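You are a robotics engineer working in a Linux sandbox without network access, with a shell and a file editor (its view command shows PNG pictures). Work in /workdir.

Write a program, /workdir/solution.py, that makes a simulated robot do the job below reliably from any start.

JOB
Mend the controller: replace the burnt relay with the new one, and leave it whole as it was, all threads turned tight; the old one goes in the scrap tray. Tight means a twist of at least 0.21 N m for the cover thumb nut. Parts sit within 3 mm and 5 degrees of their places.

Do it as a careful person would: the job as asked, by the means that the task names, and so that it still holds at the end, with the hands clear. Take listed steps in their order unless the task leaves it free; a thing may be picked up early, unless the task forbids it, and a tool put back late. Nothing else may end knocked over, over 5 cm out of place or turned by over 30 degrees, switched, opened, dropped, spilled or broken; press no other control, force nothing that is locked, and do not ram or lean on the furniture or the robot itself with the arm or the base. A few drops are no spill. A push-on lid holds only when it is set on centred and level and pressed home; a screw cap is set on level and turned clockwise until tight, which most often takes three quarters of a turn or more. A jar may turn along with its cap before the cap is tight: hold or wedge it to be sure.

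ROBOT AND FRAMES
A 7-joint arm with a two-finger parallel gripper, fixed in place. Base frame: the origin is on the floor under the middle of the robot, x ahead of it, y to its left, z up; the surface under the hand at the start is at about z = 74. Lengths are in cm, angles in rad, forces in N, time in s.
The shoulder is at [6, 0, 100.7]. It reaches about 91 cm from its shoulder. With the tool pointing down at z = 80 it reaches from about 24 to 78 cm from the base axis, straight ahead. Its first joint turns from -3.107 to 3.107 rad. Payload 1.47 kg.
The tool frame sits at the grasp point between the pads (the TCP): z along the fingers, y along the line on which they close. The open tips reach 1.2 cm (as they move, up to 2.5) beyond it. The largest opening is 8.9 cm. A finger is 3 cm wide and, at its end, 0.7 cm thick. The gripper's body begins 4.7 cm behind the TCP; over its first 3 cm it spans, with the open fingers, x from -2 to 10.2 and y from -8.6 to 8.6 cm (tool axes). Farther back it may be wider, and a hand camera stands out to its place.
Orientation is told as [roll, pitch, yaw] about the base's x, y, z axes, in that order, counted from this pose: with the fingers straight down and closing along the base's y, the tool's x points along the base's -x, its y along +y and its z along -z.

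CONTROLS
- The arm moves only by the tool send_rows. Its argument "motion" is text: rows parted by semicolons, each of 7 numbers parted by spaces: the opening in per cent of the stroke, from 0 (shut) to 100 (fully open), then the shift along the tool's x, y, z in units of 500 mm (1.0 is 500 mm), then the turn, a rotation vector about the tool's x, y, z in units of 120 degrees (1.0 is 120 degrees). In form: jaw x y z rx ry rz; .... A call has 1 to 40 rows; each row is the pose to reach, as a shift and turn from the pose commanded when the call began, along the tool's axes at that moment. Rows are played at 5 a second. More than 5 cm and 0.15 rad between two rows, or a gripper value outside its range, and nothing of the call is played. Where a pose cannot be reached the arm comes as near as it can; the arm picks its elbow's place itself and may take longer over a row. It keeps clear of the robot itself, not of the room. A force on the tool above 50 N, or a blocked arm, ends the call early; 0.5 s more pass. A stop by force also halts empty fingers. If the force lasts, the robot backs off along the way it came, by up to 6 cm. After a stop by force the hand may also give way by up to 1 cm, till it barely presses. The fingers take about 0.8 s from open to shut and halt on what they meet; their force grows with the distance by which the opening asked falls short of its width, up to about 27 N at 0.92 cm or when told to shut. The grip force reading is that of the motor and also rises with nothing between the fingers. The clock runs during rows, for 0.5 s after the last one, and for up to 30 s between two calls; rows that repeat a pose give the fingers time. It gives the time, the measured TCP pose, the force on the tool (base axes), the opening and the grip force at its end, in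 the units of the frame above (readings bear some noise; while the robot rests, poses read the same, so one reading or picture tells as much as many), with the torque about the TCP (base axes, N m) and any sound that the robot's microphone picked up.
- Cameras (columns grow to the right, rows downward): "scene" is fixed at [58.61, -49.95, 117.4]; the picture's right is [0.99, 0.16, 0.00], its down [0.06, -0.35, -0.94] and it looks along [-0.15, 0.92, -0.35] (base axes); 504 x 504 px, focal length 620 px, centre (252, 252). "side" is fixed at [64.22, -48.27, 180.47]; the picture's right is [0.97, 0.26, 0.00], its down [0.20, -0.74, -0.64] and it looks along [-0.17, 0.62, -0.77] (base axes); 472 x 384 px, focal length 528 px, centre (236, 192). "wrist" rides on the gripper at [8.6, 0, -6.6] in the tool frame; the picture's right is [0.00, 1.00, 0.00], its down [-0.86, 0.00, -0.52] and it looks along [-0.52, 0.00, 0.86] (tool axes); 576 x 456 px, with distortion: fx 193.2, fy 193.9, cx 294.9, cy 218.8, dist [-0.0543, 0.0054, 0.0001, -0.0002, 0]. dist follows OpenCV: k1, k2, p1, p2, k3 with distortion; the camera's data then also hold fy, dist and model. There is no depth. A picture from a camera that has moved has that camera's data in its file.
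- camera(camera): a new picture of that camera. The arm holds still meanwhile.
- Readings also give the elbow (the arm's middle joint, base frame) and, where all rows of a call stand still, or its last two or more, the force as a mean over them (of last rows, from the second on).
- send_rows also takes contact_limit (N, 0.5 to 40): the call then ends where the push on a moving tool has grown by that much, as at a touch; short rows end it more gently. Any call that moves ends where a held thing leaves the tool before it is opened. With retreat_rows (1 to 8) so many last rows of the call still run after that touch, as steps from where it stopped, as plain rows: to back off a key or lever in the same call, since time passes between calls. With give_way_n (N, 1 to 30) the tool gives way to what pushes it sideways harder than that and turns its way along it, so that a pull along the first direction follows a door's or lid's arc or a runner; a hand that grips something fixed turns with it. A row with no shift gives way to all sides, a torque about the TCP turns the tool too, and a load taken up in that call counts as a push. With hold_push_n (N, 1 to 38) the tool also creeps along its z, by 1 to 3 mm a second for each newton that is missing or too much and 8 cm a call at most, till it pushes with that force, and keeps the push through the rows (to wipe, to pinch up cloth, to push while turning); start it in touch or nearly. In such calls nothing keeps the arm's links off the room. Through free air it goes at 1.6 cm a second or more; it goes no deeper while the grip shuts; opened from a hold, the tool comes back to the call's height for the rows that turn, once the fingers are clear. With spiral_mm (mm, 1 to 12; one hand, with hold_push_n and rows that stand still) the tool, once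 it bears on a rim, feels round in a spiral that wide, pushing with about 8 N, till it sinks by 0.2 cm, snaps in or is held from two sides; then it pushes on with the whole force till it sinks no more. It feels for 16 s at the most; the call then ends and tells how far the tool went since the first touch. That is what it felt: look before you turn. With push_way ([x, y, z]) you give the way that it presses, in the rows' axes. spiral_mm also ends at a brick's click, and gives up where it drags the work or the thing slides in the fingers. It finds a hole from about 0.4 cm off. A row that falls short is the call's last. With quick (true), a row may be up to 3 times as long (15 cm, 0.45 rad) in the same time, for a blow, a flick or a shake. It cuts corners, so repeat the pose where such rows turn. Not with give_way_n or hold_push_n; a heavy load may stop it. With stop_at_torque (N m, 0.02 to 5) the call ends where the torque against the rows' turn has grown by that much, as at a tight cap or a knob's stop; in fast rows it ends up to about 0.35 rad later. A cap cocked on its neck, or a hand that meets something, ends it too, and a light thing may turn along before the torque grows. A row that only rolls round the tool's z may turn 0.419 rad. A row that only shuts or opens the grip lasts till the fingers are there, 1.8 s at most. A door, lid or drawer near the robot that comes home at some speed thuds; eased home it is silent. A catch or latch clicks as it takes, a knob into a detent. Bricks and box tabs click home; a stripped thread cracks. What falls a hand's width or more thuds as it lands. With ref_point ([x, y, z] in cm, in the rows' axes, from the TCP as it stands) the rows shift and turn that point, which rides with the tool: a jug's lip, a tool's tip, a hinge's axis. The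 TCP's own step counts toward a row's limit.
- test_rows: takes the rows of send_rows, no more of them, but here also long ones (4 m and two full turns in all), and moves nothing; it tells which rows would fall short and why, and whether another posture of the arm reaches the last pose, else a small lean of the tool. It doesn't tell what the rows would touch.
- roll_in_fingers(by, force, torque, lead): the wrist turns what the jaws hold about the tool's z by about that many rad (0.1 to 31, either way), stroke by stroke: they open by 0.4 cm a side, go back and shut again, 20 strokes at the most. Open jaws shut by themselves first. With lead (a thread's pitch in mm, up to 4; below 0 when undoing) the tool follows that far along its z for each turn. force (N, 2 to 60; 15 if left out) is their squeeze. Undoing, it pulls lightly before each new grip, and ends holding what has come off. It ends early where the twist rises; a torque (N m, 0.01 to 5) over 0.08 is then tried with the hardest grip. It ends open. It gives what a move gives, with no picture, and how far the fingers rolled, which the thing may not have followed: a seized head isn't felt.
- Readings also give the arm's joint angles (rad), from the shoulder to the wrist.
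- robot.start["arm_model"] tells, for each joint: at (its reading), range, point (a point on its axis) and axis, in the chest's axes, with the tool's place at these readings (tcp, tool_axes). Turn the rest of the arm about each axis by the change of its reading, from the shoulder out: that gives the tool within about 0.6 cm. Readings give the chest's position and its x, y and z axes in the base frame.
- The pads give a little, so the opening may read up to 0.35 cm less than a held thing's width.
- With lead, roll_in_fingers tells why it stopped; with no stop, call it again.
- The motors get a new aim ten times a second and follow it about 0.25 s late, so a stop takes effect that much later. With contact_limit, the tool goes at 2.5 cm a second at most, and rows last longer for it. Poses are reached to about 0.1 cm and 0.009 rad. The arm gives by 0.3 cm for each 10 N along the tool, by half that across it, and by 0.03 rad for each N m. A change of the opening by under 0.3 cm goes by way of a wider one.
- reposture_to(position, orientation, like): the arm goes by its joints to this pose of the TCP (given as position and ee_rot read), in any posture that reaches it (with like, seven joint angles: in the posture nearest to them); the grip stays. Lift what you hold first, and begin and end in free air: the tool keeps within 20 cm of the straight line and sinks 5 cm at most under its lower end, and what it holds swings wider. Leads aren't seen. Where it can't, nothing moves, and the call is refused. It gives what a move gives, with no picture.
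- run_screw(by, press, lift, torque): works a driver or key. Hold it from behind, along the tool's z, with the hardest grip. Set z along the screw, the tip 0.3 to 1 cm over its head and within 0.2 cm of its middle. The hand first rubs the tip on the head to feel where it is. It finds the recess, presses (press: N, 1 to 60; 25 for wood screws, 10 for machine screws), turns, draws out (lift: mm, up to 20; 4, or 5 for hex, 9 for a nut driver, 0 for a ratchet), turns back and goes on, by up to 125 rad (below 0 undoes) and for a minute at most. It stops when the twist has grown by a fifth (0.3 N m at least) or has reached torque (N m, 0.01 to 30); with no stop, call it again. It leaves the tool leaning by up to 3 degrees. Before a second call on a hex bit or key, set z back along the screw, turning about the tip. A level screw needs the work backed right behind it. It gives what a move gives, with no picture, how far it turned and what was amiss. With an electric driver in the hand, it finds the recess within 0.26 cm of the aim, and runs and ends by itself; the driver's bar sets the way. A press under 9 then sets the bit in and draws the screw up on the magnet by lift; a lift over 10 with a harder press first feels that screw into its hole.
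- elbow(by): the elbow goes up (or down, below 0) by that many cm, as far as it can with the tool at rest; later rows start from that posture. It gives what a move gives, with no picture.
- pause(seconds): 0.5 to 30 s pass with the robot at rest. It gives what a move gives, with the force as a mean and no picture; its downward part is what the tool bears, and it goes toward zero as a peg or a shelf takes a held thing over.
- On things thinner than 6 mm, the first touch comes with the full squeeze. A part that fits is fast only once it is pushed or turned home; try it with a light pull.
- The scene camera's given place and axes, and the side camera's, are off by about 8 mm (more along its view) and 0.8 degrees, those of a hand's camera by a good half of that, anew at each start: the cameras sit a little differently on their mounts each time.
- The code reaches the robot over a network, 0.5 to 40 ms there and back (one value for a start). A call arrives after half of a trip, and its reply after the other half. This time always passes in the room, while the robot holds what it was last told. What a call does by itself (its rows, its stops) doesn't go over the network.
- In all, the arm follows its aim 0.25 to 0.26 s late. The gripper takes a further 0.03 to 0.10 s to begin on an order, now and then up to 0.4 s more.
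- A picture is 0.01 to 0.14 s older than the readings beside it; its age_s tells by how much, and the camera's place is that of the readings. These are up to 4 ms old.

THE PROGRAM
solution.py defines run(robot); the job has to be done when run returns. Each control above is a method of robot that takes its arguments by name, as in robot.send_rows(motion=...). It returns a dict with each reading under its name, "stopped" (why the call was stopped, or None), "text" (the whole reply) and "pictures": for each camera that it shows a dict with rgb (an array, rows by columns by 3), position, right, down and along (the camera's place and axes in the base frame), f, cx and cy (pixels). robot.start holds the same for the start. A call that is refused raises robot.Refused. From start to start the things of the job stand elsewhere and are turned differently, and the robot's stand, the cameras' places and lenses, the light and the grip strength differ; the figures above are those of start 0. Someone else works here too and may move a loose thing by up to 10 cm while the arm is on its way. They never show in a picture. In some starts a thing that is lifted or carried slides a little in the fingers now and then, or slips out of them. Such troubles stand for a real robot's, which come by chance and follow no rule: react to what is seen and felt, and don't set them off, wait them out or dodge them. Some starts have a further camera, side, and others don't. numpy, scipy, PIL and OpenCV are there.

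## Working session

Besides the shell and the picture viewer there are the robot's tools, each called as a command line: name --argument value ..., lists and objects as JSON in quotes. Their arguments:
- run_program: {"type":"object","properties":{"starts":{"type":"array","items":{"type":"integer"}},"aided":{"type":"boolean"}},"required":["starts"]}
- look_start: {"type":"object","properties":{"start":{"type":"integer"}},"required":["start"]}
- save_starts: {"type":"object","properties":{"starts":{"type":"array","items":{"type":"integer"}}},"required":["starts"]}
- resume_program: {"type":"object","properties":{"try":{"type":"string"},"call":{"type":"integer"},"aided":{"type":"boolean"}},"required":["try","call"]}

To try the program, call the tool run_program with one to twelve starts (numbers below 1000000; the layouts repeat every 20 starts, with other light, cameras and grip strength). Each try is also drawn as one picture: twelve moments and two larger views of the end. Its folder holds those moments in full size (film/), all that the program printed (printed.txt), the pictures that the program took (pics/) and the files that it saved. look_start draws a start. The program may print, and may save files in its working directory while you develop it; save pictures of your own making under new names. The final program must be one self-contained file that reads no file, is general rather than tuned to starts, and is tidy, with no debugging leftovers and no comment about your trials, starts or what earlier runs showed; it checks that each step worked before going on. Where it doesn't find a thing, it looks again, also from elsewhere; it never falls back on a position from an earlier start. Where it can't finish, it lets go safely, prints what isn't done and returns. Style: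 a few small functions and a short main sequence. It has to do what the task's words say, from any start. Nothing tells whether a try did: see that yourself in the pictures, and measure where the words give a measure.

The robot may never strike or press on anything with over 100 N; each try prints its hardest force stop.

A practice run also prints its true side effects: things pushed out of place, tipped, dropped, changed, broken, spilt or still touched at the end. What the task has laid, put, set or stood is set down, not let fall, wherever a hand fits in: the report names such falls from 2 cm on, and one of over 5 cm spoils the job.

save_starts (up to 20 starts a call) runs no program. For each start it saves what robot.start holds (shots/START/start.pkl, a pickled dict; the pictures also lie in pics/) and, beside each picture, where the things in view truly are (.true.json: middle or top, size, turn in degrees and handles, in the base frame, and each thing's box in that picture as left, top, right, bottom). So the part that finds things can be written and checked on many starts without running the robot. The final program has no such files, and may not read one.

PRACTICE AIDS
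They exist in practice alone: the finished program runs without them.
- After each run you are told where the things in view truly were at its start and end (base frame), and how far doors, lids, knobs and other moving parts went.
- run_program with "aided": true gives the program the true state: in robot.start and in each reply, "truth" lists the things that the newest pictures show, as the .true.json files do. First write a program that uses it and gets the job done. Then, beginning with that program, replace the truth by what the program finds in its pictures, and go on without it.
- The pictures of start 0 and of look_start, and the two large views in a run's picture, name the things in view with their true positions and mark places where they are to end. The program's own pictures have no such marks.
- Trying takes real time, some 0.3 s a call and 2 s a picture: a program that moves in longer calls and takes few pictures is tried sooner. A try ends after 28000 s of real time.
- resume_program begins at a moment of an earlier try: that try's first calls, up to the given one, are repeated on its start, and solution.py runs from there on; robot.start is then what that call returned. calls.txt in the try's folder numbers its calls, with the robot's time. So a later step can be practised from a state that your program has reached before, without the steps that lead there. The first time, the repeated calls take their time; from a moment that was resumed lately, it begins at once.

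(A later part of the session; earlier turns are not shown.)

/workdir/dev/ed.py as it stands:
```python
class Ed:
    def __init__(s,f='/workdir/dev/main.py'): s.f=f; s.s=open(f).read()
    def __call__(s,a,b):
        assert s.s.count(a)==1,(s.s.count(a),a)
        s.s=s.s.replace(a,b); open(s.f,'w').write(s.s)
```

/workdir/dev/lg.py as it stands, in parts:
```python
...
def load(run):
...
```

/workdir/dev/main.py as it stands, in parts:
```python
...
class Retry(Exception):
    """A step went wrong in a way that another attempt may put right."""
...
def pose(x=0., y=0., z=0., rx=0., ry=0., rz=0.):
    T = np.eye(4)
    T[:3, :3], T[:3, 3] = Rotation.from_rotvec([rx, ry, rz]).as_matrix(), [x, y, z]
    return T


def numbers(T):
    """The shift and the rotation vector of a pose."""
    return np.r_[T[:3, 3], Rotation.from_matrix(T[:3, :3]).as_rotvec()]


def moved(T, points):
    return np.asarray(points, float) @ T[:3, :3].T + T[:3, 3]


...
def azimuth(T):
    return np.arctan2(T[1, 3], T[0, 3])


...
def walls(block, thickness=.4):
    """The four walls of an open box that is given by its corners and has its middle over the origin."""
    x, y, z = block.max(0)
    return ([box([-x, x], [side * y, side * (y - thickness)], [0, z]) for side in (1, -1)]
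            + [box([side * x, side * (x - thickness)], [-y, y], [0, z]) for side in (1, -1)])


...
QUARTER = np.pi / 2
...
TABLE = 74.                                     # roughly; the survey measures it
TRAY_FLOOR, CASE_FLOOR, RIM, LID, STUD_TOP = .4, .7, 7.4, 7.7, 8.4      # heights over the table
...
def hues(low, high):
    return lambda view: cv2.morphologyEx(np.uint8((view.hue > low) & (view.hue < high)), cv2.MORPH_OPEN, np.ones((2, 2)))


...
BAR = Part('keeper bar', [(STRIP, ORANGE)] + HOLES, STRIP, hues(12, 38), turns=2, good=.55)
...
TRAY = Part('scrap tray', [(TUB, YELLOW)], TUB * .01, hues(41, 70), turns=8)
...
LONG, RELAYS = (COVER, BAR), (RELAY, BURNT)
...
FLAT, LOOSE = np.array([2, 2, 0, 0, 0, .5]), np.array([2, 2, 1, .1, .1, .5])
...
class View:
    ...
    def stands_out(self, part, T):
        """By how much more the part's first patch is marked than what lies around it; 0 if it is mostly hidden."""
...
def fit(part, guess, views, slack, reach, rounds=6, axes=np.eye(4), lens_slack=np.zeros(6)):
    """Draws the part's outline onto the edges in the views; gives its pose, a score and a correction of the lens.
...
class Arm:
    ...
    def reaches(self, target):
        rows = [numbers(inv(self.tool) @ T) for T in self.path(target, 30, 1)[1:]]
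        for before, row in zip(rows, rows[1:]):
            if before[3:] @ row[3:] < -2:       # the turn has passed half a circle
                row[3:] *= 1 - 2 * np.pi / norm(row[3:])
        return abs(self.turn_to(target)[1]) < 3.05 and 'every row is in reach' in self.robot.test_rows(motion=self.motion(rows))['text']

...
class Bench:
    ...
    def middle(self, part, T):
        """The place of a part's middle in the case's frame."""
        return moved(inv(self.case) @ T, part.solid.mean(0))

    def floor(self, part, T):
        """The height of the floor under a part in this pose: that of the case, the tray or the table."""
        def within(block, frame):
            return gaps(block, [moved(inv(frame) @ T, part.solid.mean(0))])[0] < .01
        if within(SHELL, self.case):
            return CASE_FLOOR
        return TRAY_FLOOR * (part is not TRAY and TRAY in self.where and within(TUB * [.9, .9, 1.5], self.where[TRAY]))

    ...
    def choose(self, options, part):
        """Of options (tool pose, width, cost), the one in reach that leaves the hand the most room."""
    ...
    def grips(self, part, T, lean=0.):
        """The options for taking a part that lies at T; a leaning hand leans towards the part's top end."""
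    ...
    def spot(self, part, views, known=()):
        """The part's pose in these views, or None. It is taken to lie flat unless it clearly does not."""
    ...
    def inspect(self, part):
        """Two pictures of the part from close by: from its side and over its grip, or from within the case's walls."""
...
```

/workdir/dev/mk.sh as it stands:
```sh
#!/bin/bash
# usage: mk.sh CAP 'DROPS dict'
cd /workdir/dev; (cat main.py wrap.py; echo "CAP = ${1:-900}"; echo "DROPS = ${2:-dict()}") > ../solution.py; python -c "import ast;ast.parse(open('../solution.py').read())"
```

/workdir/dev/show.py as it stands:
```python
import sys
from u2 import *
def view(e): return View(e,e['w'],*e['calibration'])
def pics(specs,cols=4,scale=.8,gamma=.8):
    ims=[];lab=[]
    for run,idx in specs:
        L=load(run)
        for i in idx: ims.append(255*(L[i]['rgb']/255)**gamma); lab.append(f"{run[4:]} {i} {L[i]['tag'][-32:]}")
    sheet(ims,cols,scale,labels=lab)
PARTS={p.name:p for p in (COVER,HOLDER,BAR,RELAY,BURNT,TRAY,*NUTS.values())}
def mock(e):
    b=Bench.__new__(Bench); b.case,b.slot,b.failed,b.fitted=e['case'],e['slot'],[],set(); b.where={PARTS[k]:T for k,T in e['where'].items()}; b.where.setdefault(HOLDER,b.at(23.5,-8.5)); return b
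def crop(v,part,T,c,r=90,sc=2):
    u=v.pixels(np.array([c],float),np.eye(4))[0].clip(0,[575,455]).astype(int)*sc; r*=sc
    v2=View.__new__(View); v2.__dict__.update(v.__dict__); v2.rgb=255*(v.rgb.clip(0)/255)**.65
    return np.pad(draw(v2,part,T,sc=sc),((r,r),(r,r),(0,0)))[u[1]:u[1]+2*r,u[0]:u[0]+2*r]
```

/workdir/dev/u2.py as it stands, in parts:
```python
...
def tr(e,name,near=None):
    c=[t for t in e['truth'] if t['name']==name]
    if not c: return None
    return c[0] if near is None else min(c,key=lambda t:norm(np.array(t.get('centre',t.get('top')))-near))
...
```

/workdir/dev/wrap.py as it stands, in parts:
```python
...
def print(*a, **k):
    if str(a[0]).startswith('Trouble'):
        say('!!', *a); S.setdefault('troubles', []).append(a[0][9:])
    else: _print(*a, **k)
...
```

View /tmp/m.png

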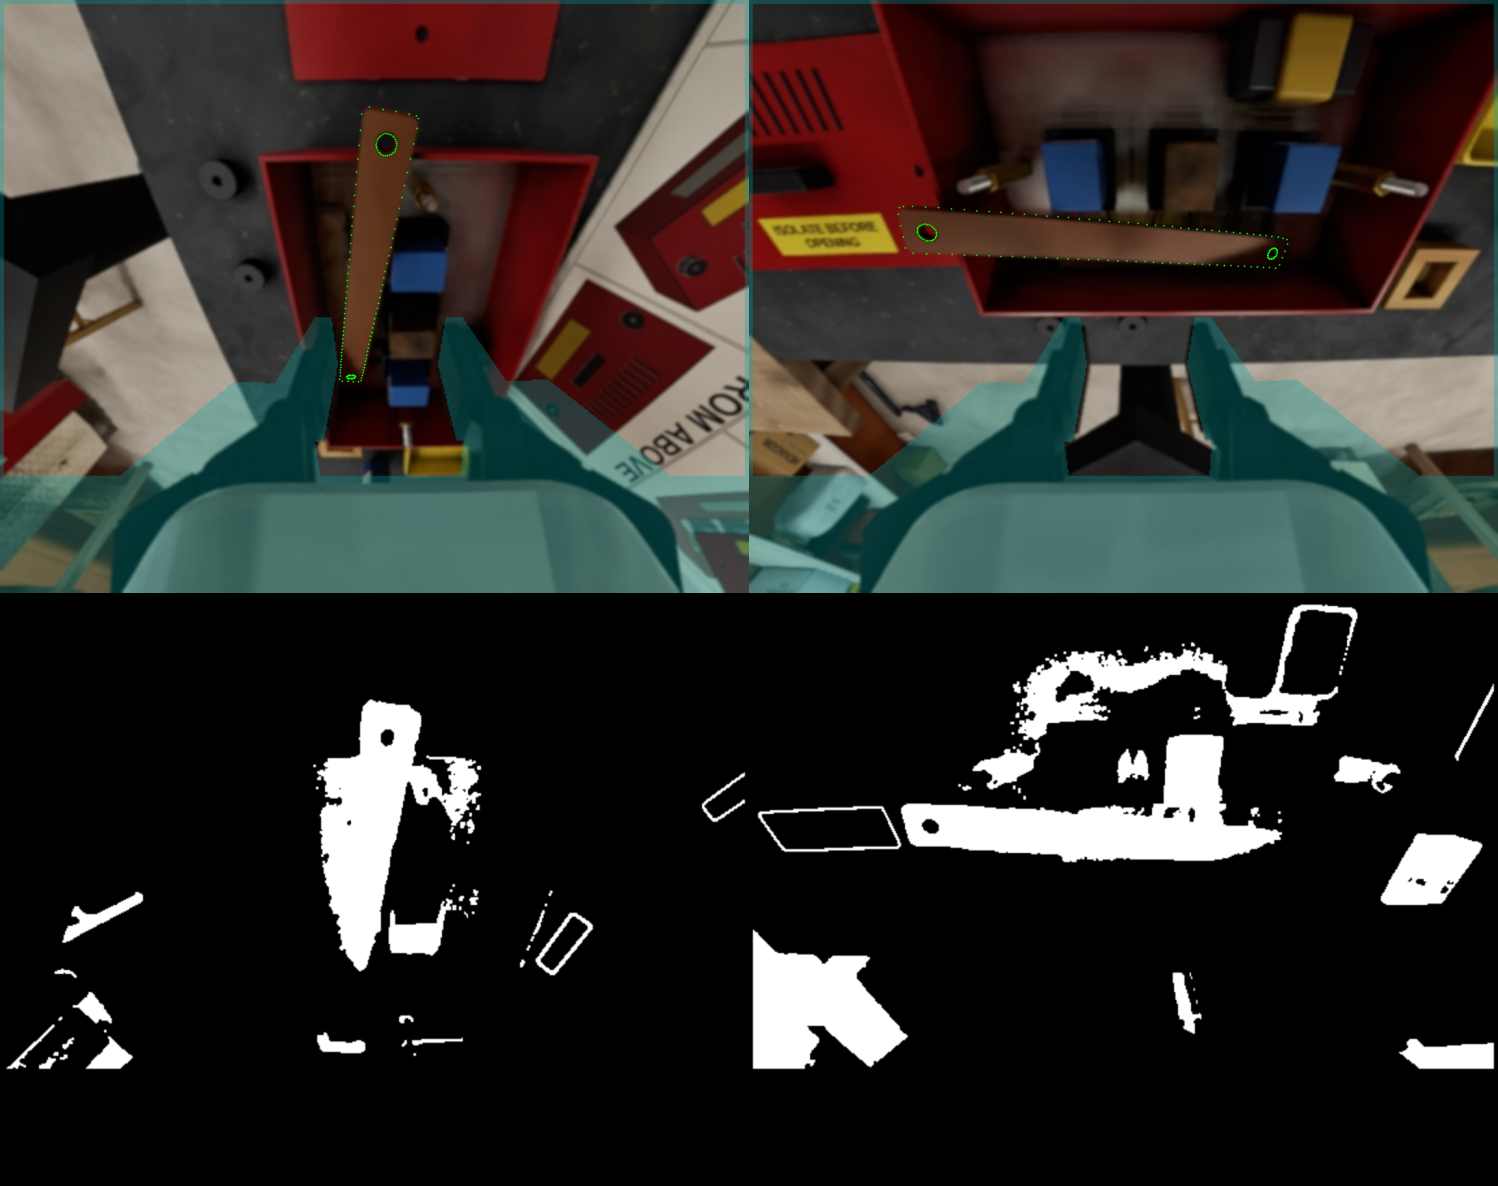

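```bash
cd /workdir/dev; export OMP_NUM_THREADS=1; cat > a.py <<'E'
from show import *
import multiprocessing as mp
def job(s):
    L=load(f'022_start{s}'); out=[]
    tx=open(f'../runs/022_start{s}/trace.txt').read().split('\n')
    last=[]
    for l in tx:
        if ' PIC ' in l: last=(last+[int(l.split()[2])])[-2:]
        if 'spot keeper bar' in l and all('inspect' in L[i]['tag'] for i in last) :
            b=mock(L[last[1]]); vs=[view(L[i]) for i in last]
            if abs(b.where[BAR][2,3]-b.case[2,3])<.05 and 'None' not in l: continue
            BAR.good=.3
            T=b.spot(BAR,vs,[b.where[BAR]])
            if T is None: out.append(f'{s} {last} None'); continue
            sc=fit(BAR,T,vs,LOOSE*.01,.2,2)[1]
            t=[tr(L[i],'keeper bar') for i in last]; t=t[0] or t[1]
            e=norm(moved(T,[0,0,.4])-t['centre']) if t else -1
            out.append(f"{s} {last} was {'None' not in l} score {sc:.2f} marked {np.mean([v.stands_out(BAR,T) for v in vs]):.2f} err {e:.1f} at {numbers(inv(b.case)@T)[:3].round(1)}")
    return out
with mp.Pool(2) as p:
    for o in p.map(job,range(44,56),1): print('\n'.join(o))
E
time python a.py
```

```text
44 [62, 63] was True score 0.73 marked 0.64 err 0.1 at [-4.6 -1.8  7. ]
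44 [64, 65] None
44 [69, 70] was True score 0.60 marked 0.73 err 0.1 at [-6.9 -5.5  5. ]
44 [80, 81] was True score 0.73 marked 0.66 err 0.2 at [-4.5 -2.   7. ]
45 [66, 67] was False score 0.35 marked 0.41 err -1.0 at [-11.2  -4.1   5.6]
45 [69, 70] was False score 0.45 marked 0.42 err -1.0 at [-7.2 -3.7  5.2]
45 [72, 73] was True score 0.56 marked 0.57 err -1.0 at [-6.5 -3.6  4.9]
45 [78, 79] None
45 [83, 84] was True score 0.65 marked 0.77 err -1.0 at [-19.7  -5.6   4.7]
45 [86, 87] None
46 [55, 56] was True score 0.72 marked 0.71 err 0.1 at [-31.9 -13.2   0. ]
46 [58, 59] None
46 [63, 64] was False score 0.52 marked 0.56 err 0.3 at [-3.2 -3.6  5.3]
46 [66, 67] None
46 [70, 71] was False score 0.54 marked 0.58 err 0.3 at [-3.3 -3.7  5.3]
46 [73, 74] None
46 [82, 83] None
46 [87, 88] was False score 0.54 marked 0.55 err 0.4 at [-3.3 -3.8  5.3]
46 [95, 96] was False score 0.54 marked 0.55 err 0.4 at [-3.3 -3.8  5.3]
46 [99, 100] was False score 0.53 marked 0.57 err 0.4 at [-3.2 -3.6  5.3]
46 [103, 104] was True score 0.59 marked 0.55 err 0.1 at [-3.2 -3.9  5. ]
46 [105, 106] was False score 0.53 marked 0.54 err 0.1 at [-3.2 -3.8  5.1]
46 [108, 109] None
46 [112, 113] was True score 0.56 marked 0.56 err 0.1 at [-3.2 -3.8  5. ]
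46 [118, 119] None
46 [125, 126] was False score 0.45 marked 0.58 err 0.9 at [-9.4 -4.8  6.5]
46 [132, 133] was False score 0.43 marked 0.57 err 0.8 at [-9.3 -4.9  6.5]
46 [139, 140] was True score 0.60 marked 0.64 err 0.0 at [-8.7 -4.8  6. ]
47 [54, 55] None
47 [60, 61] was False score 0.54 marked 0.53 err 0.6 at [-7.5 -3.2  6.3]
47 [65, 66] was True score 0.59 marked 0.58 err 0.1 at [-6.9 -3.   6.1]
47 [73, 74] was True score 0.72 marked 0.72 err 0.1 at [-18.1  -7.1   5.1]
47 [76, 77] was True score 0.73 marked 0.56 err 0.1 at [-4.3 -1.9  6.9]
47 [78, 79] was True score 0.64 marked 0.59 err 0.1 at [-4.3 -2.   6.8]
48 [63, 64] None
48 [67, 68] was True score 0.66 marked 0.71 err 0.2 at [-9.7 -5.1  6.1]
48 [77, 78] was False score 0.30 marked 0.39 err 18.6 at [-0.6 -6.2  1.3]
48 [81, 82] was True score 0.72 marked 0.71 err 0.2 at [-18.8  -6.7   5. ]
48 [84, 85] None
48 [89, 90] was True score 0.63 marked 0.56 err 0.2 at [-6.7 -3.5  5.9]

50 [74, 75] was True score 0.85 marked 0.74 err 0.0 at [-20.1 -10.5   1.1]
50 [78, 79] was True score 0.73 marked 0.69 err 0.1 at [-32.  -13.3   0. ]
50 [81, 82] was False score 0.37 marked 0.51 err 20.5 at [ 1.4 -6.2  1.4]
50 [87, 88] was True score 0.73 marked 0.66 err 0.1 at [-18.7  -7.4   4.9]
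50 [90, 91] was False score 0.35 marked 0.44 err 18.9 at [-0.7 -6.5  1. ]
50 [94, 95] was True score 0.80 marked 0.84 err 0.1 at [-19.2 -10.6   0. ]
51 [71, 72] was True score 0.75 marked 0.70 err 0.1 at [-22.   -9.2   0. ]
51 [74, 75] was False score 0.39 marked 0.49 err 21.3 at [ 0.9 -6.5  0.9]
51 [77, 78] was False score 0.47 marked 0.56 err 3.5 at [-16.8  -4.9   5.7]
51 [82, 83] was True score 0.78 marked 0.77 err 0.1 at [-19.8  -6.    4.5]
52 [64, 65] None
52 [70, 71] was True score 0.72 marked 0.62 err 0.1 at [-4.8 -1.8  7. ]
52 [72, 73] None
52 [76, 77] was True score 0.73 marked 0.81 err 0.1 at [-19.   -6.4   4.8]
52 [79, 80] None
52 [89, 90] was False score 0.35 marked 0.61 err 2.7 at [ 1.1 -5.9  1.8]
52 [101, 102] was False score 0.41 marked 0.55 err 2.7 at [-0.5 -6.1  1.4]
52 [115, 116] was True score 0.78 marked 0.69 err 0.5 at [-0.4 -3.6  2. ]
52 [117, 118] was True score 0.81 marked 0.67 err 0.4 at [ 0.2 -3.6  1.9]
52 [119, 120] was True score 0.77 marked 0.64 err 0.5 at [ 0.2 -3.6  2. ]
52 [121, 122] was True score 0.78 marked 0.65 err 0.4 at [ 0.1 -3.6  1.9]
52 [123, 124] was True score 0.81 marked 0.66 err 0.5 at [ 0.3 -3.5  2. ]
52 [125, 126] was False score 0.55 marked 0.55 err 0.8 at [-0.2 -3.5  0.3]
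52 [129, 130] was False score 0.49 marked 0.55 err 0.7 at [-0.4 -3.5  0.6]
52 [133, 134] was False score 0.52 marked 0.56 err 0.8 at [-0.2 -3.5  0.3]
52 [138, 139] was False score 0.40 marked 0.47 err 2.7 at [ 1.3 -6.3  1.5]
52 [142, 143] was False score 0.41 marked 0.51 err 2.7 at [-1.4 -6.3  1.4]
52 [146, 147] was False score 0.43 marked 0.54 err 2.7 at [-1.4 -6.3  1.4]
52 [152, 153] was False score 0.50 marked 0.56 err 0.8 at [-0.  -3.5  0.3]
52 [156, 157] None
52 [159, 160] was False score 0.47 marked 0.54 err 0.7 at [-0.4 -4.2  1.2]
52 [168, 169] was False score 0.42 marked 0.55 err 2.5 at [-2.2 -3.9  2.1]
52 [172, 173] was False score 0.50 marked 0.53 err 0.7 at [-0.5 -4.2  1.1]
52 [177, 178] was False score 0.39 marked 0.56 err 2.8 at [ 1.3 -6.5  1.1]
52 [181, 182] was False score 0.39 marked 0.57 err 2.8 at [ 1.3 -6.6  1. ]
52 [185, 186] was False score 0.46 marked 0.34 err 3.5 at [ 3.3 -3.9  0.3]
52 [192, 193] was False score 0.48 marked 0.53 err 0.7 at [-0.5 -4.2  1.1]
52 [196, 197] was False score 0.44 marked 0.42 err 2.7 at [-1.4 -6.3  1.4]
52 [205, 206] was False score 0.44 marked 0.51 err 2.7 at [-1.4 -6.3  1.3]
52 [212, 213] was False score 0.39 marked 0.49 err 2.7 at [ 1.3 -6.3  1.6]
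52 [216, 217] None
52 [219, 220] was False score 0.41 marked 0.47 err 2.6 at [-1.2 -6.3  1.4]
52 [223, 224] was True score 0.56 marked 0.52 err 2.4 at [-0.5 -6.1  2.3]
52 [225, 226] was False score 0.55 marked 0.43 err 2.4 at [-0.3 -6.1  2.4]
52 [230, 231] was False score 0.51 marked 0.48 err 2.5 at [-0.3 -6.   2.7]
52 [234, 235] was False score 0.41 marked 0.47 err 2.7 at [ 1.3 -6.5  1.2]
52 [239, 240] was False score 0.44 marked 0.49 err 3.0 at [-1.9 -6.3  1.3]
52 [243, 244] was False score 0.50 marked 0.49 err 2.5 at [-0.3 -6.1  2.5]
52 [250, 251] was True score 0.59 marked 0.61 err 2.3 at [-0.4 -6.2  1.9]
52 [252, 253] was False score 0.46 marked 0.37 err 2.7 at [ 1.  -5.8  1.2]
52 [257, 258] was False score 0.50 marked 0.56 err 2.6 at [ 0.8 -5.6  2.1]
52 [263, 264] was False score 0.43 marked 0.58 err 2.7 at [-1.7 -5.7  1.4]
52 [270, 271] was False score 0.43 marked 0.40 err 2.7 at [-1.7 -5.6  1.4]
52 [274, 275] was False score 0.46 marked 0.53 err 4.5 at [-4.2 -5.5  1.6]
52 [283, 284] was False score 0.48 marked 0.50 err 4.4 at [-4.1 -5.4  2.1]
52 [287, 288] was False score 0.49 marked 0.45 err 4.3 at [-3.9 -5.4  2.3]
52 [291, 292] was False score 0.42 marked 0.63 err 2.6 at [-1.4 -5.6  1.7]
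52 [296, 297] was False score 0.44 marked 0.53 err 2.7 at [ 1.1 -5.8  1.2]
52 [300, 301] was False score 0.42 marked 0.57 err 2.7 at [-1.7 -5.7  1.4]
52 [304, 305] was False score 0.42 marked 0.54 err 2.7 at [ 1.1 -5.8  1.2]
52 [309, 310] was True score 0.56 marked 0.52 err 2.8 at [-1.8 -5.5  2.4]
52 [311, 312] was True score 0.59 marked 0.51 err 0.7 at [-0.4 -4.3  1.5]
52 [313, 314] was False score 0.48 marked 0.43 err 1.1 at [-0.4 -4.3  1.9]
52 [317, 318] was False score 0.42 marked 0.45 err 1.2 at [-0.8 -4.3  2. ]
53 [56, 57] None
53 [63, 64] was True score 0.67 marked 0.58 err 0.2 at [-6.4 -4.   4.8]
53 [71, 72] was True score 0.76 marked 0.62 err 0.2 at [-4.3 -1.9  6.8]
53 [73, 74] None
53 [77, 78] was True score 0.74 marked 0.70 err 0.3 at [-10.   -5.    6.4]
54 [56, 57] None
54 [61, 62] was True score 0.68 marked 0.62 err 0.0 at [-4.4 -1.8  7. ]
54 [63, 64] None
54 [78, 79] None
54 [81, 82] None
54 [84, 85] None
54 [91, 92] None
54 [103, 104] was False score 0.47 marked 0.39 err 3.0 at [-1.3 -5.7  2.4]
54 [112, 113] None
54 [115, 116] was False score 0.51 marked 0.38 err 4.2 at [ 3.6 -2.2 -0.4]
54 [119, 120] was False score 0.50 marked 0.39 err 6.1 at [ 5.7 -2.3 -0.2]
54 [131, 132] None
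54 [140, 141] None
54 [144, 145] None
54 [159, 160] None
54 [164, 165] None
54 [168, 169] None
54 [172, 173] None
54 [175, 176] None
54 [190, 191] None
54 [193, 194] was False score 0.35 marked 0.53 err 3.2 at [ 1.2 -6.3  1.1]
54 [200, 201] None
54 [203, 204] None
54 [218, 219] None
54 [224, 225] None
54 [228, 229] None
54 [231, 232] None
54 [249, 250] was False score 0.45 marked 0.43 err 2.8 at [-0.2 -5.7  2.6]
54 [253, 254] None
54 [256, 257] None
54 [271, 272] None
54 [277, 278] None
54 [281, 282] None
54 [284, 285] None
54 [299, 300] None
54 [305, 306] None
54 [309, 310] None
54 [312, 313] None
54 [327, 328] None
54 [334, 335] None
54 [337, 338] None
54 [352, 353] None
54 [359, 360] None
54 [362, 363] None
55 [65, 66] None
55 [77, 78] was True score 0.70 marked 0.69 err 0.1 at [ 0.  -0.1  6.3]
55 [79, 80] was True score 0.69 marked 0.69 err 0.1 at [ 0.  -0.1  6.3]
55 [85, 86] None
55 [91, 92] was False score 0.56 marked 0.58 err 0.3 at [-3.  -5.1  4.9]
55 [94, 95] was True score 0.65 marked 0.64 err 0.1 at [-3.2 -5.   5. ]
55 [96, 97] was True score 0.64 marked 0.60 err 0.2 at [-3.2 -5.   4.9]
55 [102, 103] was False score 0.37 marked 0.34 err 3.3 at [-22.2  -6.1   3.5]
55 [106, 107] was True score 0.74 marked 0.80 err 0.1 at [-19.   -6.    4.8]
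real	5m50.033s
user	10m55.394s
sys	0m3.239s
```

```bash
cd /workdir/dev; export OMP_NUM_THREADS=1; cat > e.py <<'E'
from ed import Ed
sub=Ed()
sub("hues(12, 38), turns=2, good=.55)","hues(12, 38), turns=2, good=.5)")
sub("""        self.case, self.slot = pose(z=TABLE), None  # the controller's pose, and the burnt relay's x in it
""","""        self.case = pose(rz=azimuth(self.arm.tool)) @ pose(50, 0, TABLE, rz=-QUARTER)   # a guess, till it is found
        self.slot = None                            # the burnt relay's x in the case
""")
sub("""        if not (abs(x) < 50 and -22 < y < (20 if part is TRAY or abs(x) > 32 else 11.5) and -1 < z < (12 if over_case else 4.5)):
            return False
""","""        on_table = abs(x) < (44 if part in LONG else 49) and -22 < y < (20 if part is TRAY or abs(x) > 32 else 11.5)
        if not (on_table and norm(T[:2, 3]) < 80 and -1 < z < (12 if over_case else 4.5)):
            return False
""")
sub('''    def inspect(self, part):
        """Two pictures of the part from close by: from its side and over its grip, or from within the case's walls."""
        if self.floor(part, self.where[part]) == CASE_FLOOR:
            x, y, _ = self.middle(part, self.where[part])
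''','''    def inspect(self, part, T):
        """Two pictures of the part from close by: from its side and over its grip, or from within the case's walls."""
        if self.floor(part, T) == CASE_FLOOR:
            x, y, _ = self.middle(part, T)
''')
sub('''        grip, width, _ = self.choose(self.grips(part, self.where[part]), part)
        hover''','''        grip, width, _ = self.choose(self.grips(part, T), part, needed=False)
        hover''')
sub('''    def choose(self, options, part):
        """Of options (tool pose, width, cost), the one in reach that leaves the hand the most room."""''','''    def choose(self, options, part, needed=True):
        """Of options (tool pose, width, cost), the one that leaves the hand the most room; in reach, if that is needed."""''')
sub('''        for option in sorted(options, key=cost):
            if self.arm.reaches(option[0]):
                return option
        raise Retry(f'the {part.name} is out of reach')
''','''        options = sorted(options, key=cost)
        for option in options:
            if self.arm.reaches(option[0]):
                return option
        if needed or not options:
            raise Retry(f'the {part.name} is out of reach')
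        return options[0]
''')
sub('''                self.where[part] = T
                views = self.inspect(part)
                seen = self.spot(part, views, [T])
''','''                seen = self.spot(part, self.inspect(part, T), [T])
''')
E
python e.py; grep -n "def travel" -A16 main.py | head -20; cat fake.py | head -50
```

```text
544:    def travel(self, target):
545-        """Up, across, and down as far towards the target as is clear of the things on the table."""
546-        arm, points, part = self.arm, hand_points(self.arm.width), self.arm.holding and self.part
547-        if part:
548-            points = np.r_[points, moved(self.held, part.corners)]
549-        swept = np.concatenate([moved(inv(self.case) @ pose(z=self.case[2, 3] - T[2, 3]) @ T, points) for T in arm.path(target, 2)])
550-        safe = 1.5 + 2 * min(1, norm((target - arm.tool)[:2, 3]) / 10) - swept[:, 2].min()
551-        for T, block in self.others(part) + [(self.case, SHELL * [1, 1, STUD_TOP / RIM])]:
552-            block = moved(inv(self.case) @ T, block)
553-            over = gaps(block[:, :2], swept[:, :2]) < (3 if part else 99)    # a held part is kept low where it can be
554-            safe = max(safe, block[:, 2].max() - swept[over, 2].min(initial=99))
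555-        safe += self.case[2, 3] + (2.4 if part and part is not BAR else 1.2)
556-        if arm.tool[2, 3] < safe - .4:
557-            arm.rise(safe - arm.tool[2, 3], 2)
558-        arm.move(pose(z=max(0, safe - target[2, 3])) @ target, 2.5 if arm.holding else 4)
559-
560-    def unwind(self):
# a crude kinematic stand-in, to catch slips of the pen in travel/grips/resting
from show import *
L=load('020_start20'); e=L[-1]; b=mock(L[40]); b.fitted=set(); b.misses=0
class A(Arm):
    def __init__(s): s.tool=b.at(0,0,12)@DOWN; s.width=s.opening=3; s.holding=0; s.twist=0; s.wrist=0
    def move(s,T,*a,**k): s.tool=T; print('  move',numbers(inv(b.case)@T)[:3]); return False
    def reaches(s,T): return True
b.arm=A()
for part,T in ((BAR,b.at(-32,-13.5)),(BAR,b.at(-6.15,-2.8,6.09,rx=1.51,ry=.28,rz=-.28)),(RELAY,b.at(20,-14,rz=.7)),(RELAY,b.at(7,-15,1.67,rx=QUARTER)),(BURNT,b.at(18.55,5.71,1.37,rx=1.98,ry=.44,rz=-1.98)),(BURNT,b.at(10.6,3.8,.7,rz=.26)),(COVER,b.at(-30,0)),(NUTS[1],b.at(-3,-14))):
    b.arm.holding=0; t0=time.time(); g,w,c=b.choose(b.grips(part,T),part); print(part.name,numbers(inv(b.case)@g@DOWN),round(w,2),round(c,2),'cramped',round(b.cramped(g,w,part),2),round(time.time()-t0,1))
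    b.arm.tool=pose(z=2.5)@g; b.arm.holding=1; b.part=part; b.held=inv(g)@T
    ts=resting(part,DOWN@b.held,b.at(*PARKING[part])); t=b.choose([(S@inv(b.held),3,0) for S in ts],part)[0]; print('  to',numbers(inv(b.case)@t@DOWN)); b.travel(t)
```

```bash
cd /workdir/dev; export OMP_NUM_THREADS=1; cat > e.py <<'E'
from ed import Ed
sub=Ed()
sub('''                seen = self.spot(part, self.inspect(part, T), [T])
''','''                self.where[part] = T
                seen = self.spot(part, self.inspect(part, T), [T])
''')
E
python e.py; python fake.py | head -8; ./mk.sh 3000 "{'new relay':3,'last':8}"; cat drops.py
```

```text
keeper bar [-33.5  -13.5    2.64   0.    -0.     0.  ] 2.2 0.0 cramped 0.0 0.1
  to [-33.5  -13.5    2.64   0.    -0.     0.  ]
  move [-33.5  -13.5    5.34]
keeper bar [-14.37   -3.133  10.818   0.001   0.359  -0.008] 2.2 2.19 cramped 0.13 0.1
  to [-22.646 -14.481   2.245  -0.     -1.077   2.951]
  move [-14.37   -3.133  19.536]
  move [-22.646 -14.481  19.536]
new relay [ 20.   -14.     5.04   0.    -0.     0.7 ] 3.34 0.0 cramped 0.13 0.4
# for each injected drop: where it was let go, where it lay, and whether it was taken again
from show import *
from u8 import NAMES
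import re
def drops(run):
    L=load(run); lines=open(f'/workdir/runs/{run}/trace.txt').read().split('\n'); out=[]
    for k,l in enumerate(lines):
        m=re.search(r'([\d.]+) !! INJECTED DROP (.*) \[(.*)\]',l)
        if not m: continue
        t0=float(m[1]); name=m[2]; tries=0; res='?'; t1=1e9
        for l2 in lines[k+1:]:
            if 'FAILED' in l2: res='FAIL'; t1=float(l2.split()[0]); break
            if '>lift>' in l2 and 'left the' not in l2: res='ok'; t1=float(l2.split()[0]); break
            tries+='!! grasp' in l2
        idx=[i for i,e in enumerate(L) if t0<e['t']<t1]
        ts=[(tr(L[i],NAMES[name][0],moved(L[i]['case'],[0,-9,2])) if name!='new relay' else ([t for t in L[i]['truth'] if t['name']=='relay' and abs(abs(moved(inv(L[i]['case']),t['centre'])[0])-6.2)+abs(moved(inv(L[i]['case']),t['centre'])[1])>.3]+[None])[0],L[i]) for i in idx]
        ts=[x for x in ts if x[0]]
        out.append(dict(run=run,name=name,at=np.array(m[3].split(),float),res=res,tries=tries,idx=idx,dt=t1-t0,truth=ts[0][0] if ts else None,p=moved(inv(ts[0][1]['case']),ts[0][0]['centre']) if ts else None))
    return out
if __name__=='__main__':
    for run in sys.argv[1:]:
        for d in drops(run): print(run[9:],d['name'],d['at'].round().astype(int),'->',None if d['p'] is None else (d['p'].round(1),d['truth']['tilt']),d['res'],d['tries'],round(min(d['dt'],9999)),d['idx'][:1])
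```

run_program --starts '[60,61,62,63,64,65,66,67,68,69,70,78]' --aided true

```text
start 60: the program ran to its end; ended at 761 s after 470 calls; force stops 0; side effects: none; picture: runs/023_start60/film.png
truly, at the start (base frame, cm): controller cover middle [44.3, 38.9, 82.7], turned -45.0 degrees; relay middle [68.5, 7.8, 76.5], turned 57.0 degrees; cover thumb nut middle [36.6, 46.5, 82.4], turned -45.0 degrees; cover thumb nut middle [51.9, 31.3, 82.4], turned -45.0 degrees; scrap tray top [66.2, 25.5, 74.4], turned -45.0 degrees
truly, at the end (base frame, cm): keeper bar middle [12.0, 52.0, 74.4], turned -45.0 degrees; controller cover middle [23.1, 60.2, 75.3], turned -45.0 degrees; relay middle [39.9, 43.3, 77.8], turned -45.0 degrees; relay middle [44.2, 39.0, 77.8], turned -45.0 degrees; relay middle [48.7, 34.5, 77.8], turned -45.0 degrees; cover thumb nut middle [26.6, 36.9, 74.7], turned -120.0 degrees; cover thumb nut middle [32.1, 31.1, 74.7], turned 152.0 degrees; burnt relay middle [66.2, 25.4, 76.9], turned 0.0 degrees; scrap tray top [66.2, 25.5, 74.4], turned -45.0 degrees; kiln controller middle [44.3, 38.9, 78.2], turned -45.0 degrees; leaflet middle [56.8, 59.6, 87.3], turned -41.0 degrees; spares holder middle [54.9, 16.3, 75.1], turned -45.0 degrees; scrap tray middle [66.2, 25.5, 75.5], turned -45.0 degrees
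The controller is mended.
sim 761.2 wall 1089 pics 87 {}

start 61: the program ran to its end; ended at 1953 s after 1049 calls; force stops 0; side effects: kc relay1 on the floor; picture: runs/023_start61/film.png
truly, at the start (base frame, cm): controller cover middle [40.7, 35.4, 82.7], turned -45.0 degrees; relay middle [60.5, 4.7, 76.5], turned -7.0 degrees; cover thumb nut middle [33.1, 43.0, 82.4], turned -45.0 degrees; cover thumb nut middle [48.4, 27.7, 82.4], turned -45.0 degrees; scrap tray top [62.6, 21.9, 74.4], turned -45.0 degrees; kiln controller middle [40.7, 35.4, 78.2], turned -45.0 degrees; leaflet middle [62.7, 47.9, 87.3], turned -41.0 degrees
truly, at the end (base frame, cm): keeper bar middle [8.5, 48.4, 74.4], turned -45.0 degrees; controller cover middle [19.4, 56.6, 75.3], turned -45.0 degrees; relay middle [36.3, 39.7, 77.8], turned -45.0 degrees; relay middle [47.6, 9.1, 1.4], turned -41.0 degrees; relay middle [45.1, 31.0, 77.8], turned -45.0 degrees; cover thumb nut middle [22.9, 33.2, 74.7], turned -9.0 degrees; cover thumb nut middle [29.4, 28.3, 74.7], turned 21.0 degrees; burnt relay middle [62.7, 21.9, 76.9], turned 0.0 degrees; scrap tray top [62.7, 21.9, 74.4], turned -45.0 degrees; kiln controller middle [40.7, 35.4, 78.2], turned -45.0 degrees; leaflet middle [62.7, 47.9, 87.3], turned -41.0 degrees; spares holder middle [51.3, 12.7, 75.1], turned -45.0 degrees; scrap tray middle [62.7, 21.9, 75.5], turned -45.0 degrees
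CAP
sim 1949.6 wall 3005 pics 356 {'something is in the way of the new relay': 2, 'it slipped out of the fingers': 3, 'the new relay is not to be seen': 6}

start 62: the program ran to its end; ended at 1737 s after 980 calls; force stops 0; side effects: none; picture: runs/023_start62/film.png
truly, at the start (base frame, cm): controller cover middle [37.2, 38.9, 82.7], turned -45.0 degrees; relay middle [36.6, 18.9, 76.5], turned 129.0 degrees; cover thumb nut middle [29.6, 46.5, 82.4], turned -45.0 degrees; cover thumb nut middle [44.8, 31.3, 82.4], turned -45.0 degrees; scrap tray top [59.1, 25.5, 74.4], turned -45.0 degrees; spares holder middle [47.8, 16.3, 75.1], turned -45.0 degrees; scrap tray middle [59.1, 25.5, 75.5], turned -45.0 degrees; kiln controller middle [37.2, 38.9, 78.2], turned -45.0 degrees
truly, at the end (base frame, cm): keeper bar middle [4.9, 52.1, 74.4], turned -45.0 degrees; controller cover middle [16.0, 60.2, 75.3], turned -45.0 degrees; relay middle [32.8, 43.3, 77.8], turned -45.0 degrees; relay middle [20.7, -1.0, 6.3], turned -1.0 degrees; relay middle [41.6, 34.5, 77.8], turned -45.0 degrees; cover thumb nut middle [19.5, 36.8, 74.7], turned -19.0 degrees; cover thumb nut middle [25.1, 31.2, 74.7], turned 49.0 degrees; burnt relay middle [59.1, 25.5, 76.9], turned 0.0 degrees; scrap tray top [59.1, 25.5, 74.4], turned -45.0 degrees; kiln controller middle [37.2, 38.9, 78.2], turned -45.0 degrees; spares holder middle [47.8, 16.3, 75.1], turned -45.0 degrees; scrap tray middle [59.1, 25.5, 75.5], turned -45.0 degrees; leaflet middle [45.7, 65.8, 87.3], turned -41.0 degrees
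CAP
sim 1737.2 wall 3001 pics 372 {'the new relay is not to be seen': 9}

start 63: the program ran to its end; ended at 1066 s after 633 calls; force stops 0; side effects: none; picture: runs/023_start63/film.png
truly, at the start (base frame, cm): controller cover middle [37.2, 38.9, 82.7], turned -45.0 degrees; relay middle [46.8, 8.6, 76.5], turned 54.0 degrees; cover thumb nut middle [29.6, 46.5, 82.4], turned -45.0 degrees; cover thumb nut middle [44.8, 31.3, 82.4], turned -45.0 degrees; scrap tray top [59.1, 25.5, 74.4], turned -45.0 degrees; spares holder middle [47.8, 16.3, 75.1], turned -45.0 degrees; scrap tray middle [59.1, 25.5, 75.5], turned -45.0 degrees
truly, at the end (base frame, cm): keeper bar middle [5.1, 51.9, 74.4], turned -45.0 degrees; controller cover middle [15.9, 60.1, 75.3], turned -45.0 degrees; relay middle [34.2, 41.3, 77.8], turned -42.0 degrees; relay middle [27.1, 40.8, 76.4], turned 137.0 degrees; relay middle [38.8, 37.2, 77.8], turned 138.0 degrees; cover thumb nut middle [19.7, 36.7, 74.7], turned -148.0 degrees; cover thumb nut middle [25.4, 31.2, 74.7], turned 60.0 degrees; burnt relay middle [59.0, 25.4, 76.9], turned 0.0 degrees; scrap tray top [59.1, 25.5, 74.4], turned -45.0 degrees; kiln controller middle [38.8, 37.2, 78.2], turned -42.0 degrees; leaflet middle [48.9, 59.1, 87.3], turned -53.0 degrees; spares holder middle [47.8, 16.3, 75.1], turned -45.0 degrees; scrap tray middle [59.1, 25.5, 75.5], turned -45.0 degrees
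The controller is mended.
sim 1066.4 wall 1523 pics 120 {'the new relay has moved': 1, 'it slipped out of the fingers': 1, 'the new relay does not go into its seat': 1}

start 64: the program ran to its end; ended at 809 s after 501 calls; force stops 0; side effects: none; picture: runs/023_start64/film.png
truly, at the start (base frame, cm): controller cover middle [40.7, 42.4, 82.7], turned -45.0 degrees; relay middle [41.7, 19.7, 76.5], turned 162.0 degrees; cover thumb nut middle [33.1, 50.1, 82.4], turned -45.0 degrees; cover thumb nut middle [48.4, 34.8, 82.4], turned -45.0 degrees; scrap tray top [62.6, 29.0, 74.4], turned -45.0 degrees; kiln controller middle [40.7, 42.4, 78.2], turned -45.0 degrees
truly, at the end (base frame, cm): keeper bar middle [8.5, 55.6, 74.4], turned -45.0 degrees; controller cover middle [19.5, 63.7, 75.3], turned -45.0 degrees; relay middle [36.3, 46.8, 77.8], turned -45.0 degrees; relay middle [40.8, 42.4, 77.8], turned -45.0 degrees; relay middle [45.1, 38.0, 77.8], turned -45.0 degrees; cover thumb nut middle [23.1, 40.3, 74.7], turned -124.0 degrees; cover thumb nut middle [28.2, 39.2, 74.7], turned -93.0 degrees; burnt relay middle [62.7, 29.0, 76.9], turned 0.0 degrees; scrap tray top [62.7, 29.0, 74.4], turned -45.0 degrees; kiln controller middle [40.7, 42.4, 78.2], turned -45.0 degrees; leaflet middle [66.2, 58.1, 87.3], turned -47.0 degrees; spares holder middle [51.3, 19.8, 75.1], turned -45.0 degrees; scrap tray middle [62.7, 29.0, 75.5], turned -45.0 degrees
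The controller is mended.
sim 809.1 wall 1087 pics 75 {'it slipped out of the fingers': 2, 'the new relay has swung round in the fin': 1}

start 65: the program ran to its end; ended at 1854 s after 993 calls; force stops 0; side effects: kc relay1 on the floor; picture: runs/023_start65/film.png
truly, at the start (base frame, cm): controller cover middle [37.2, 38.9, 82.7], turned -45.0 degrees; relay middle [56.3, 8.5, 76.5], turned -8.0 degrees; cover thumb nut middle [29.6, 46.5, 82.4], turned -45.0 degrees; cover thumb nut middle [44.8, 31.3, 82.4], turned -45.0 degrees; scrap tray top [59.1, 25.5, 74.4], turned -45.0 degrees; kiln controller middle [37.2, 38.9, 78.2], turned -45.0 degrees; spares holder middle [47.8, 16.3, 75.1], turned -45.0 degrees; leaflet middle [60.0, 48.3, 87.3], turned -46.0 degrees; scrap tray middle [59.1, 25.5, 75.5], turned -45.0 degrees
truly, at the end (base frame, cm): keeper bar middle [5.0, 52.0, 74.4], turned -45.0 degrees; controller cover middle [15.9, 60.1, 75.3], turned -45.0 degrees; relay middle [32.8, 43.3, 77.8], turned -45.0 degrees; relay middle [13.2, -132.4, 1.7], turned 35.0 degrees; relay middle [41.6, 34.5, 77.8], turned -45.0 degrees; cover thumb nut middle [19.5, 36.8, 74.7], turned -27.0 degrees; cover thumb nut middle [25.3, 31.2, 74.7], turned 57.0 degrees; burnt relay middle [59.1, 25.5, 76.9], turned 0.0 degrees; scrap tray top [59.1, 25.5, 74.4], turned -45.0 degrees; kiln controller middle [37.2, 38.9, 78.2], turned -45.0 degrees; leaflet middle [60.0, 48.3, 87.3], turned -46.0 degrees; spares holder middle [47.8, 16.3, 75.1], turned -45.0 degrees; scrap tray middle [59.1, 25.5, 75.5], turned -45.0 degrees
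CAP
sim 1850.6 wall 3003 pics 383 {'the new relay has moved': 1, 'the new relay is not to be seen': 10}

start 66: the program ran to its end; ended at 995 s after 631 calls; force stops 0; side effects: none; picture: runs/023_start66/film.png
truly, at the start (base frame, cm): controller cover middle [44.3, 46.0, 82.7], turned -45.0 degrees; relay middle [64.2, 21.2, 76.5], turned -70.0 degrees; cover thumb nut middle [36.6, 53.6, 82.4], turned -45.0 degrees; cover thumb nut middle [51.9, 38.3, 82.4], turned -45.0 degrees; scrap tray top [66.2, 32.5, 74.4], turned -45.0 degrees
truly, at the end (base frame, cm): keeper bar middle [12.0, 59.1, 74.4], turned -45.0 degrees; controller cover middle [23.1, 67.2, 75.3], turned -45.0 degrees; relay middle [39.9, 50.3, 77.8], turned -45.0 degrees; relay middle [44.2, 46.0, 77.8], turned 135.0 degrees; relay middle [48.7, 41.5, 77.9], turned -45.0 degrees; cover thumb nut middle [26.4, 43.7, 74.7], turned -152.0 degrees; cover thumb nut middle [32.1, 38.3, 74.7], turned -32.0 degrees; burnt relay middle [66.2, 32.4, 76.9], turned 0.0 degrees; scrap tray top [66.2, 32.5, 74.4], turned -45.0 degrees; kiln controller middle [44.3, 45.9, 78.2], turned -45.0 degrees; leaflet middle [56.3, 68.5, 87.3], turned -57.0 degrees; spares holder middle [54.9, 23.3, 75.1], turned -45.0 degrees; scrap tray middle [66.2, 32.5, 75.5], turned -45.0 degrees
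The controller is mended.
sim 994.6 wall 1338 pics 109 {'it slipped out of the fingers': 2, 'the hand does not get there': 1, 'the fingers missed the new relay': 1, 'the new relay has moved': 1}

start 67: the program ran to its end; ended at 1844 s after 1036 calls; force stops 0; side effects: none; picture: runs/023_start67/film.png
truly, at the start (base frame, cm): controller cover middle [40.7, 35.4, 82.7], turned -45.0 degrees; relay middle [36.2, 20.2, 76.5], turned 132.0 degrees; cover thumb nut middle [33.1, 43.0, 82.4], turned -45.0 degrees; cover thumb nut middle [48.4, 27.7, 82.4], turned -45.0 degrees; scrap tray top [62.6, 21.9, 74.4], turned -45.0 degrees; kiln controller middle [40.7, 35.4, 78.2], turned -45.0 degrees; leaflet middle [48.3, 61.3, 87.3], turned -40.0 degrees; spares holder middle [51.3, 12.7, 75.1], turned -45.0 degrees
truly, at the end (base frame, cm): keeper bar middle [8.6, 48.4, 74.4], turned -45.0 degrees; controller cover middle [19.5, 56.6, 75.3], turned -45.0 degrees; relay middle [36.3, 39.7, 77.8], turned -45.0 degrees; relay middle [43.0, 27.4, 77.4], turned 46.0 degrees; relay middle [45.1, 31.0, 77.8], turned -45.0 degrees; cover thumb nut middle [23.1, 33.3, 74.7], turned 41.0 degrees; cover thumb nut middle [28.8, 27.5, 74.7], turned 70.0 degrees; burnt relay middle [62.6, 21.9, 76.9], turned -89.0 degrees; scrap tray top [62.7, 21.9, 74.4], turned -45.0 degrees; kiln controller middle [40.7, 35.3, 78.2], turned -45.0 degrees; spares holder middle [51.3, 12.7, 75.1], turned -45.0 degrees; scrap tray middle [62.7, 21.9, 75.5], turned -45.0 degrees; leaflet middle [48.3, 61.3, 87.3], turned -40.0 degrees
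CAP
sim 1844.2 wall 3001 pics 374 {'the new relay is not to be seen': 7}

start 68: the program ran to its end; ended at 1267 s after 749 calls; force stops 0; side effects: none; picture: runs/023_start68/film.png
truly, at the start (base frame, cm): controller cover middle [47.8, 28.3, 82.7], turned -45.0 degrees; relay middle [41.0, 14.0, 76.5], turned -137.0 degrees; cover thumb nut middle [40.2, 35.9, 82.4], turned -45.0 degrees; cover thumb nut middle [55.4, 20.6, 82.4], turned -45.0 degrees; scrap tray top [69.7, 14.8, 74.4], turned -45.0 degrees
truly, at the end (base frame, cm): keeper bar middle [15.7, 41.3, 74.4], turned -45.0 degrees; controller cover middle [26.6, 49.6, 75.3], turned -45.0 degrees; relay middle [43.4, 32.7, 77.8], turned -45.0 degrees; relay middle [47.8, 28.3, 77.8], turned -45.0 degrees; relay middle [52.2, 23.9, 77.8], turned -45.0 degrees; cover thumb nut middle [30.2, 26.2, 74.7], turned 3.0 degrees; cover thumb nut middle [35.9, 20.5, 74.7], turned -103.0 degrees; burnt relay middle [69.7, 15.0, 76.9], turned -135.0 degrees; scrap tray top [69.7, 14.8, 74.4], turned -45.0 degrees; kiln controller middle [47.8, 28.3, 78.2], turned -45.0 degrees; leaflet middle [62.3, 51.2, 87.3], turned -47.0 degrees; spares holder middle [58.4, 5.7, 75.1], turned -45.0 degrees; scrap tray middle [69.7, 14.8, 75.5], turned -45.0 degrees
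The controller is mended.
sim 1266.9 wall 1898 pics 207 {'it slipped out of the fingers': 1, 'the new relay is not to be seen': 3, 'the new relay has swung round in the fin': 3}

start 69: the program ran to its end; ended at 888 s after 517 calls; force stops 0; side effects: none; picture: runs/023_start69/film.png
truly, at the start (base frame, cm): controller cover middle [37.2, 31.8, 82.7], turned -45.0 degrees; relay middle [32.3, 15.4, 76.5], turned 47.0 degrees; cover thumb nut middle [29.6, 39.5, 82.4], turned -45.0 degrees; cover thumb nut middle [44.8, 24.2, 82.4], turned -45.0 degrees; scrap tray top [59.1, 18.4, 74.4], turned -45.0 degrees
truly, at the end (base frame, cm): keeper bar middle [4.9, 44.8, 74.4], turned -45.0 degrees; controller cover middle [15.9, 53.0, 75.3], turned -45.0 degrees; relay middle [32.8, 36.2, 77.8], turned -45.0 degrees; relay middle [37.2, 31.8, 77.8], turned 135.0 degrees; relay middle [41.6, 27.4, 77.8], turned -45.0 degrees; cover thumb nut middle [19.5, 29.7, 74.7], turned 67.0 degrees; cover thumb nut middle [25.1, 24.0, 74.7], turned -18.0 degrees; burnt relay middle [59.1, 18.4, 76.9], turned -90.0 degrees; scrap tray top [59.1, 18.4, 74.4], turned -45.0 degrees; kiln controller middle [37.2, 31.8, 78.2], turned -45.0 degrees; leaflet middle [53.0, 48.8, 87.3], turned -44.0 degrees; spares holder middle [47.8, 9.2, 75.1], turned -45.0 degrees; scrap tray middle [59.1, 18.4, 75.5], turned -45.0 degrees
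The controller is mended.
sim 888.3 wall 1339 pics 124 {'the new relay is not to be seen': 1}

start 70: the program ran to its end; ended at 1718 s after 943 calls; force stops 0; side effects: kc relay1 is still touched; picture: runs/023_start70/film.png
truly, at the start (base frame, cm): controller cover middle [37.2, 38.9, 82.7], turned -45.0 degrees; relay middle [62.6, 13.5, 76.5], turned -92.0 degrees; cover thumb nut middle [29.6, 46.5, 82.4], turned -45.0 degrees; cover thumb nut middle [44.8, 31.3, 82.4], turned -45.0 degrees; scrap tray top [59.1, 25.5, 74.4], turned -45.0 degrees; spares holder middle [47.8, 16.3, 75.1], turned -45.0 degrees; scrap tray middle [59.1, 25.5, 75.5], turned -45.0 degrees; kiln controller middle [37.2, 38.9, 78.2], turned -45.0 degrees
truly, at the end (base frame, cm): keeper bar middle [4.9, 52.1, 74.4], turned -45.0 degrees; controller cover middle [15.9, 60.2, 75.3], turned -45.0 degrees; relay middle [32.8, 43.3, 77.8], turned -45.0 degrees; relay middle [14.2, 18.1, 75.4], turned 149.0 degrees; relay middle [41.6, 34.5, 77.8], turned -45.0 degrees; cover thumb nut middle [19.5, 36.7, 74.7], turned -28.0 degrees; cover thumb nut middle [25.1, 31.1, 74.7], turned 55.0 degrees; burnt relay middle [59.1, 25.4, 76.9], turned 0.0 degrees; scrap tray top [59.1, 25.5, 74.4], turned -45.0 degrees; kiln controller middle [37.2, 38.9, 78.2], turned -45.0 degrees; spares holder middle [47.8, 16.3, 75.1], turned -45.0 degrees; scrap tray middle [59.1, 25.5, 75.5], turned -45.0 degrees; leaflet middle [52.2, 59.1, 87.3], turned -50.0 degrees
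CAP
sim 1718.0 wall 3001 pics 345 {'the new relay is not to be seen': 9}

start 78: the program ran to its end; ended at 1049 s after 635 calls; force stops 0; side effects: none; picture: runs/023_start78/film.png
truly, at the start (base frame, cm): controller cover middle [47.8, 35.4, 82.7], turned -45.0 degrees; relay middle [53.8, 17.4, 75.7], turned -172.0 degrees; cover thumb nut middle [40.2, 43.0, 82.4], turned -45.0 degrees; cover thumb nut middle [55.4, 27.7, 82.4], turned -45.0 degrees; scrap tray top [66.1, 24.4, 74.4], turned 42.0 degrees; spares holder middle [56.1, 8.9, 75.1], turned -51.0 degrees; scrap tray middle [66.1, 24.4, 75.5], turned 42.0 degrees
truly, at the end (base frame, cm): keeper bar middle [15.5, 48.3, 74.4], turned -45.0 degrees; controller cover middle [26.6, 56.6, 75.3], turned -45.0 degrees; relay middle [43.4, 39.7, 77.8], turned -45.0 degrees; relay middle [47.8, 35.4, 77.8], turned 135.0 degrees; relay middle [52.2, 31.0, 77.8], turned -45.0 degrees; cover thumb nut middle [30.2, 33.1, 74.7], turned -120.0 degrees; cover thumb nut middle [35.8, 27.6, 74.7], turned -150.0 degrees; burnt relay middle [66.2, 24.4, 76.9], turned -48.0 degrees; scrap tray top [66.1, 24.4, 74.4], turned 42.0 degrees; kiln controller middle [47.8, 35.4, 78.2], turned -45.0 degrees; leaflet middle [65.5, 56.4, 87.3], turned -39.0 degrees; scrap tray middle [66.1, 24.4, 75.5], turned 42.0 degrees; spares holder middle [56.1, 8.9, 75.1], turned -51.0 degrees
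The controller is mended.
sim 1048.8 wall 1480 pics 114 {'something is in the way of the new relay': 2, 'the new relay has moved': 1}
```

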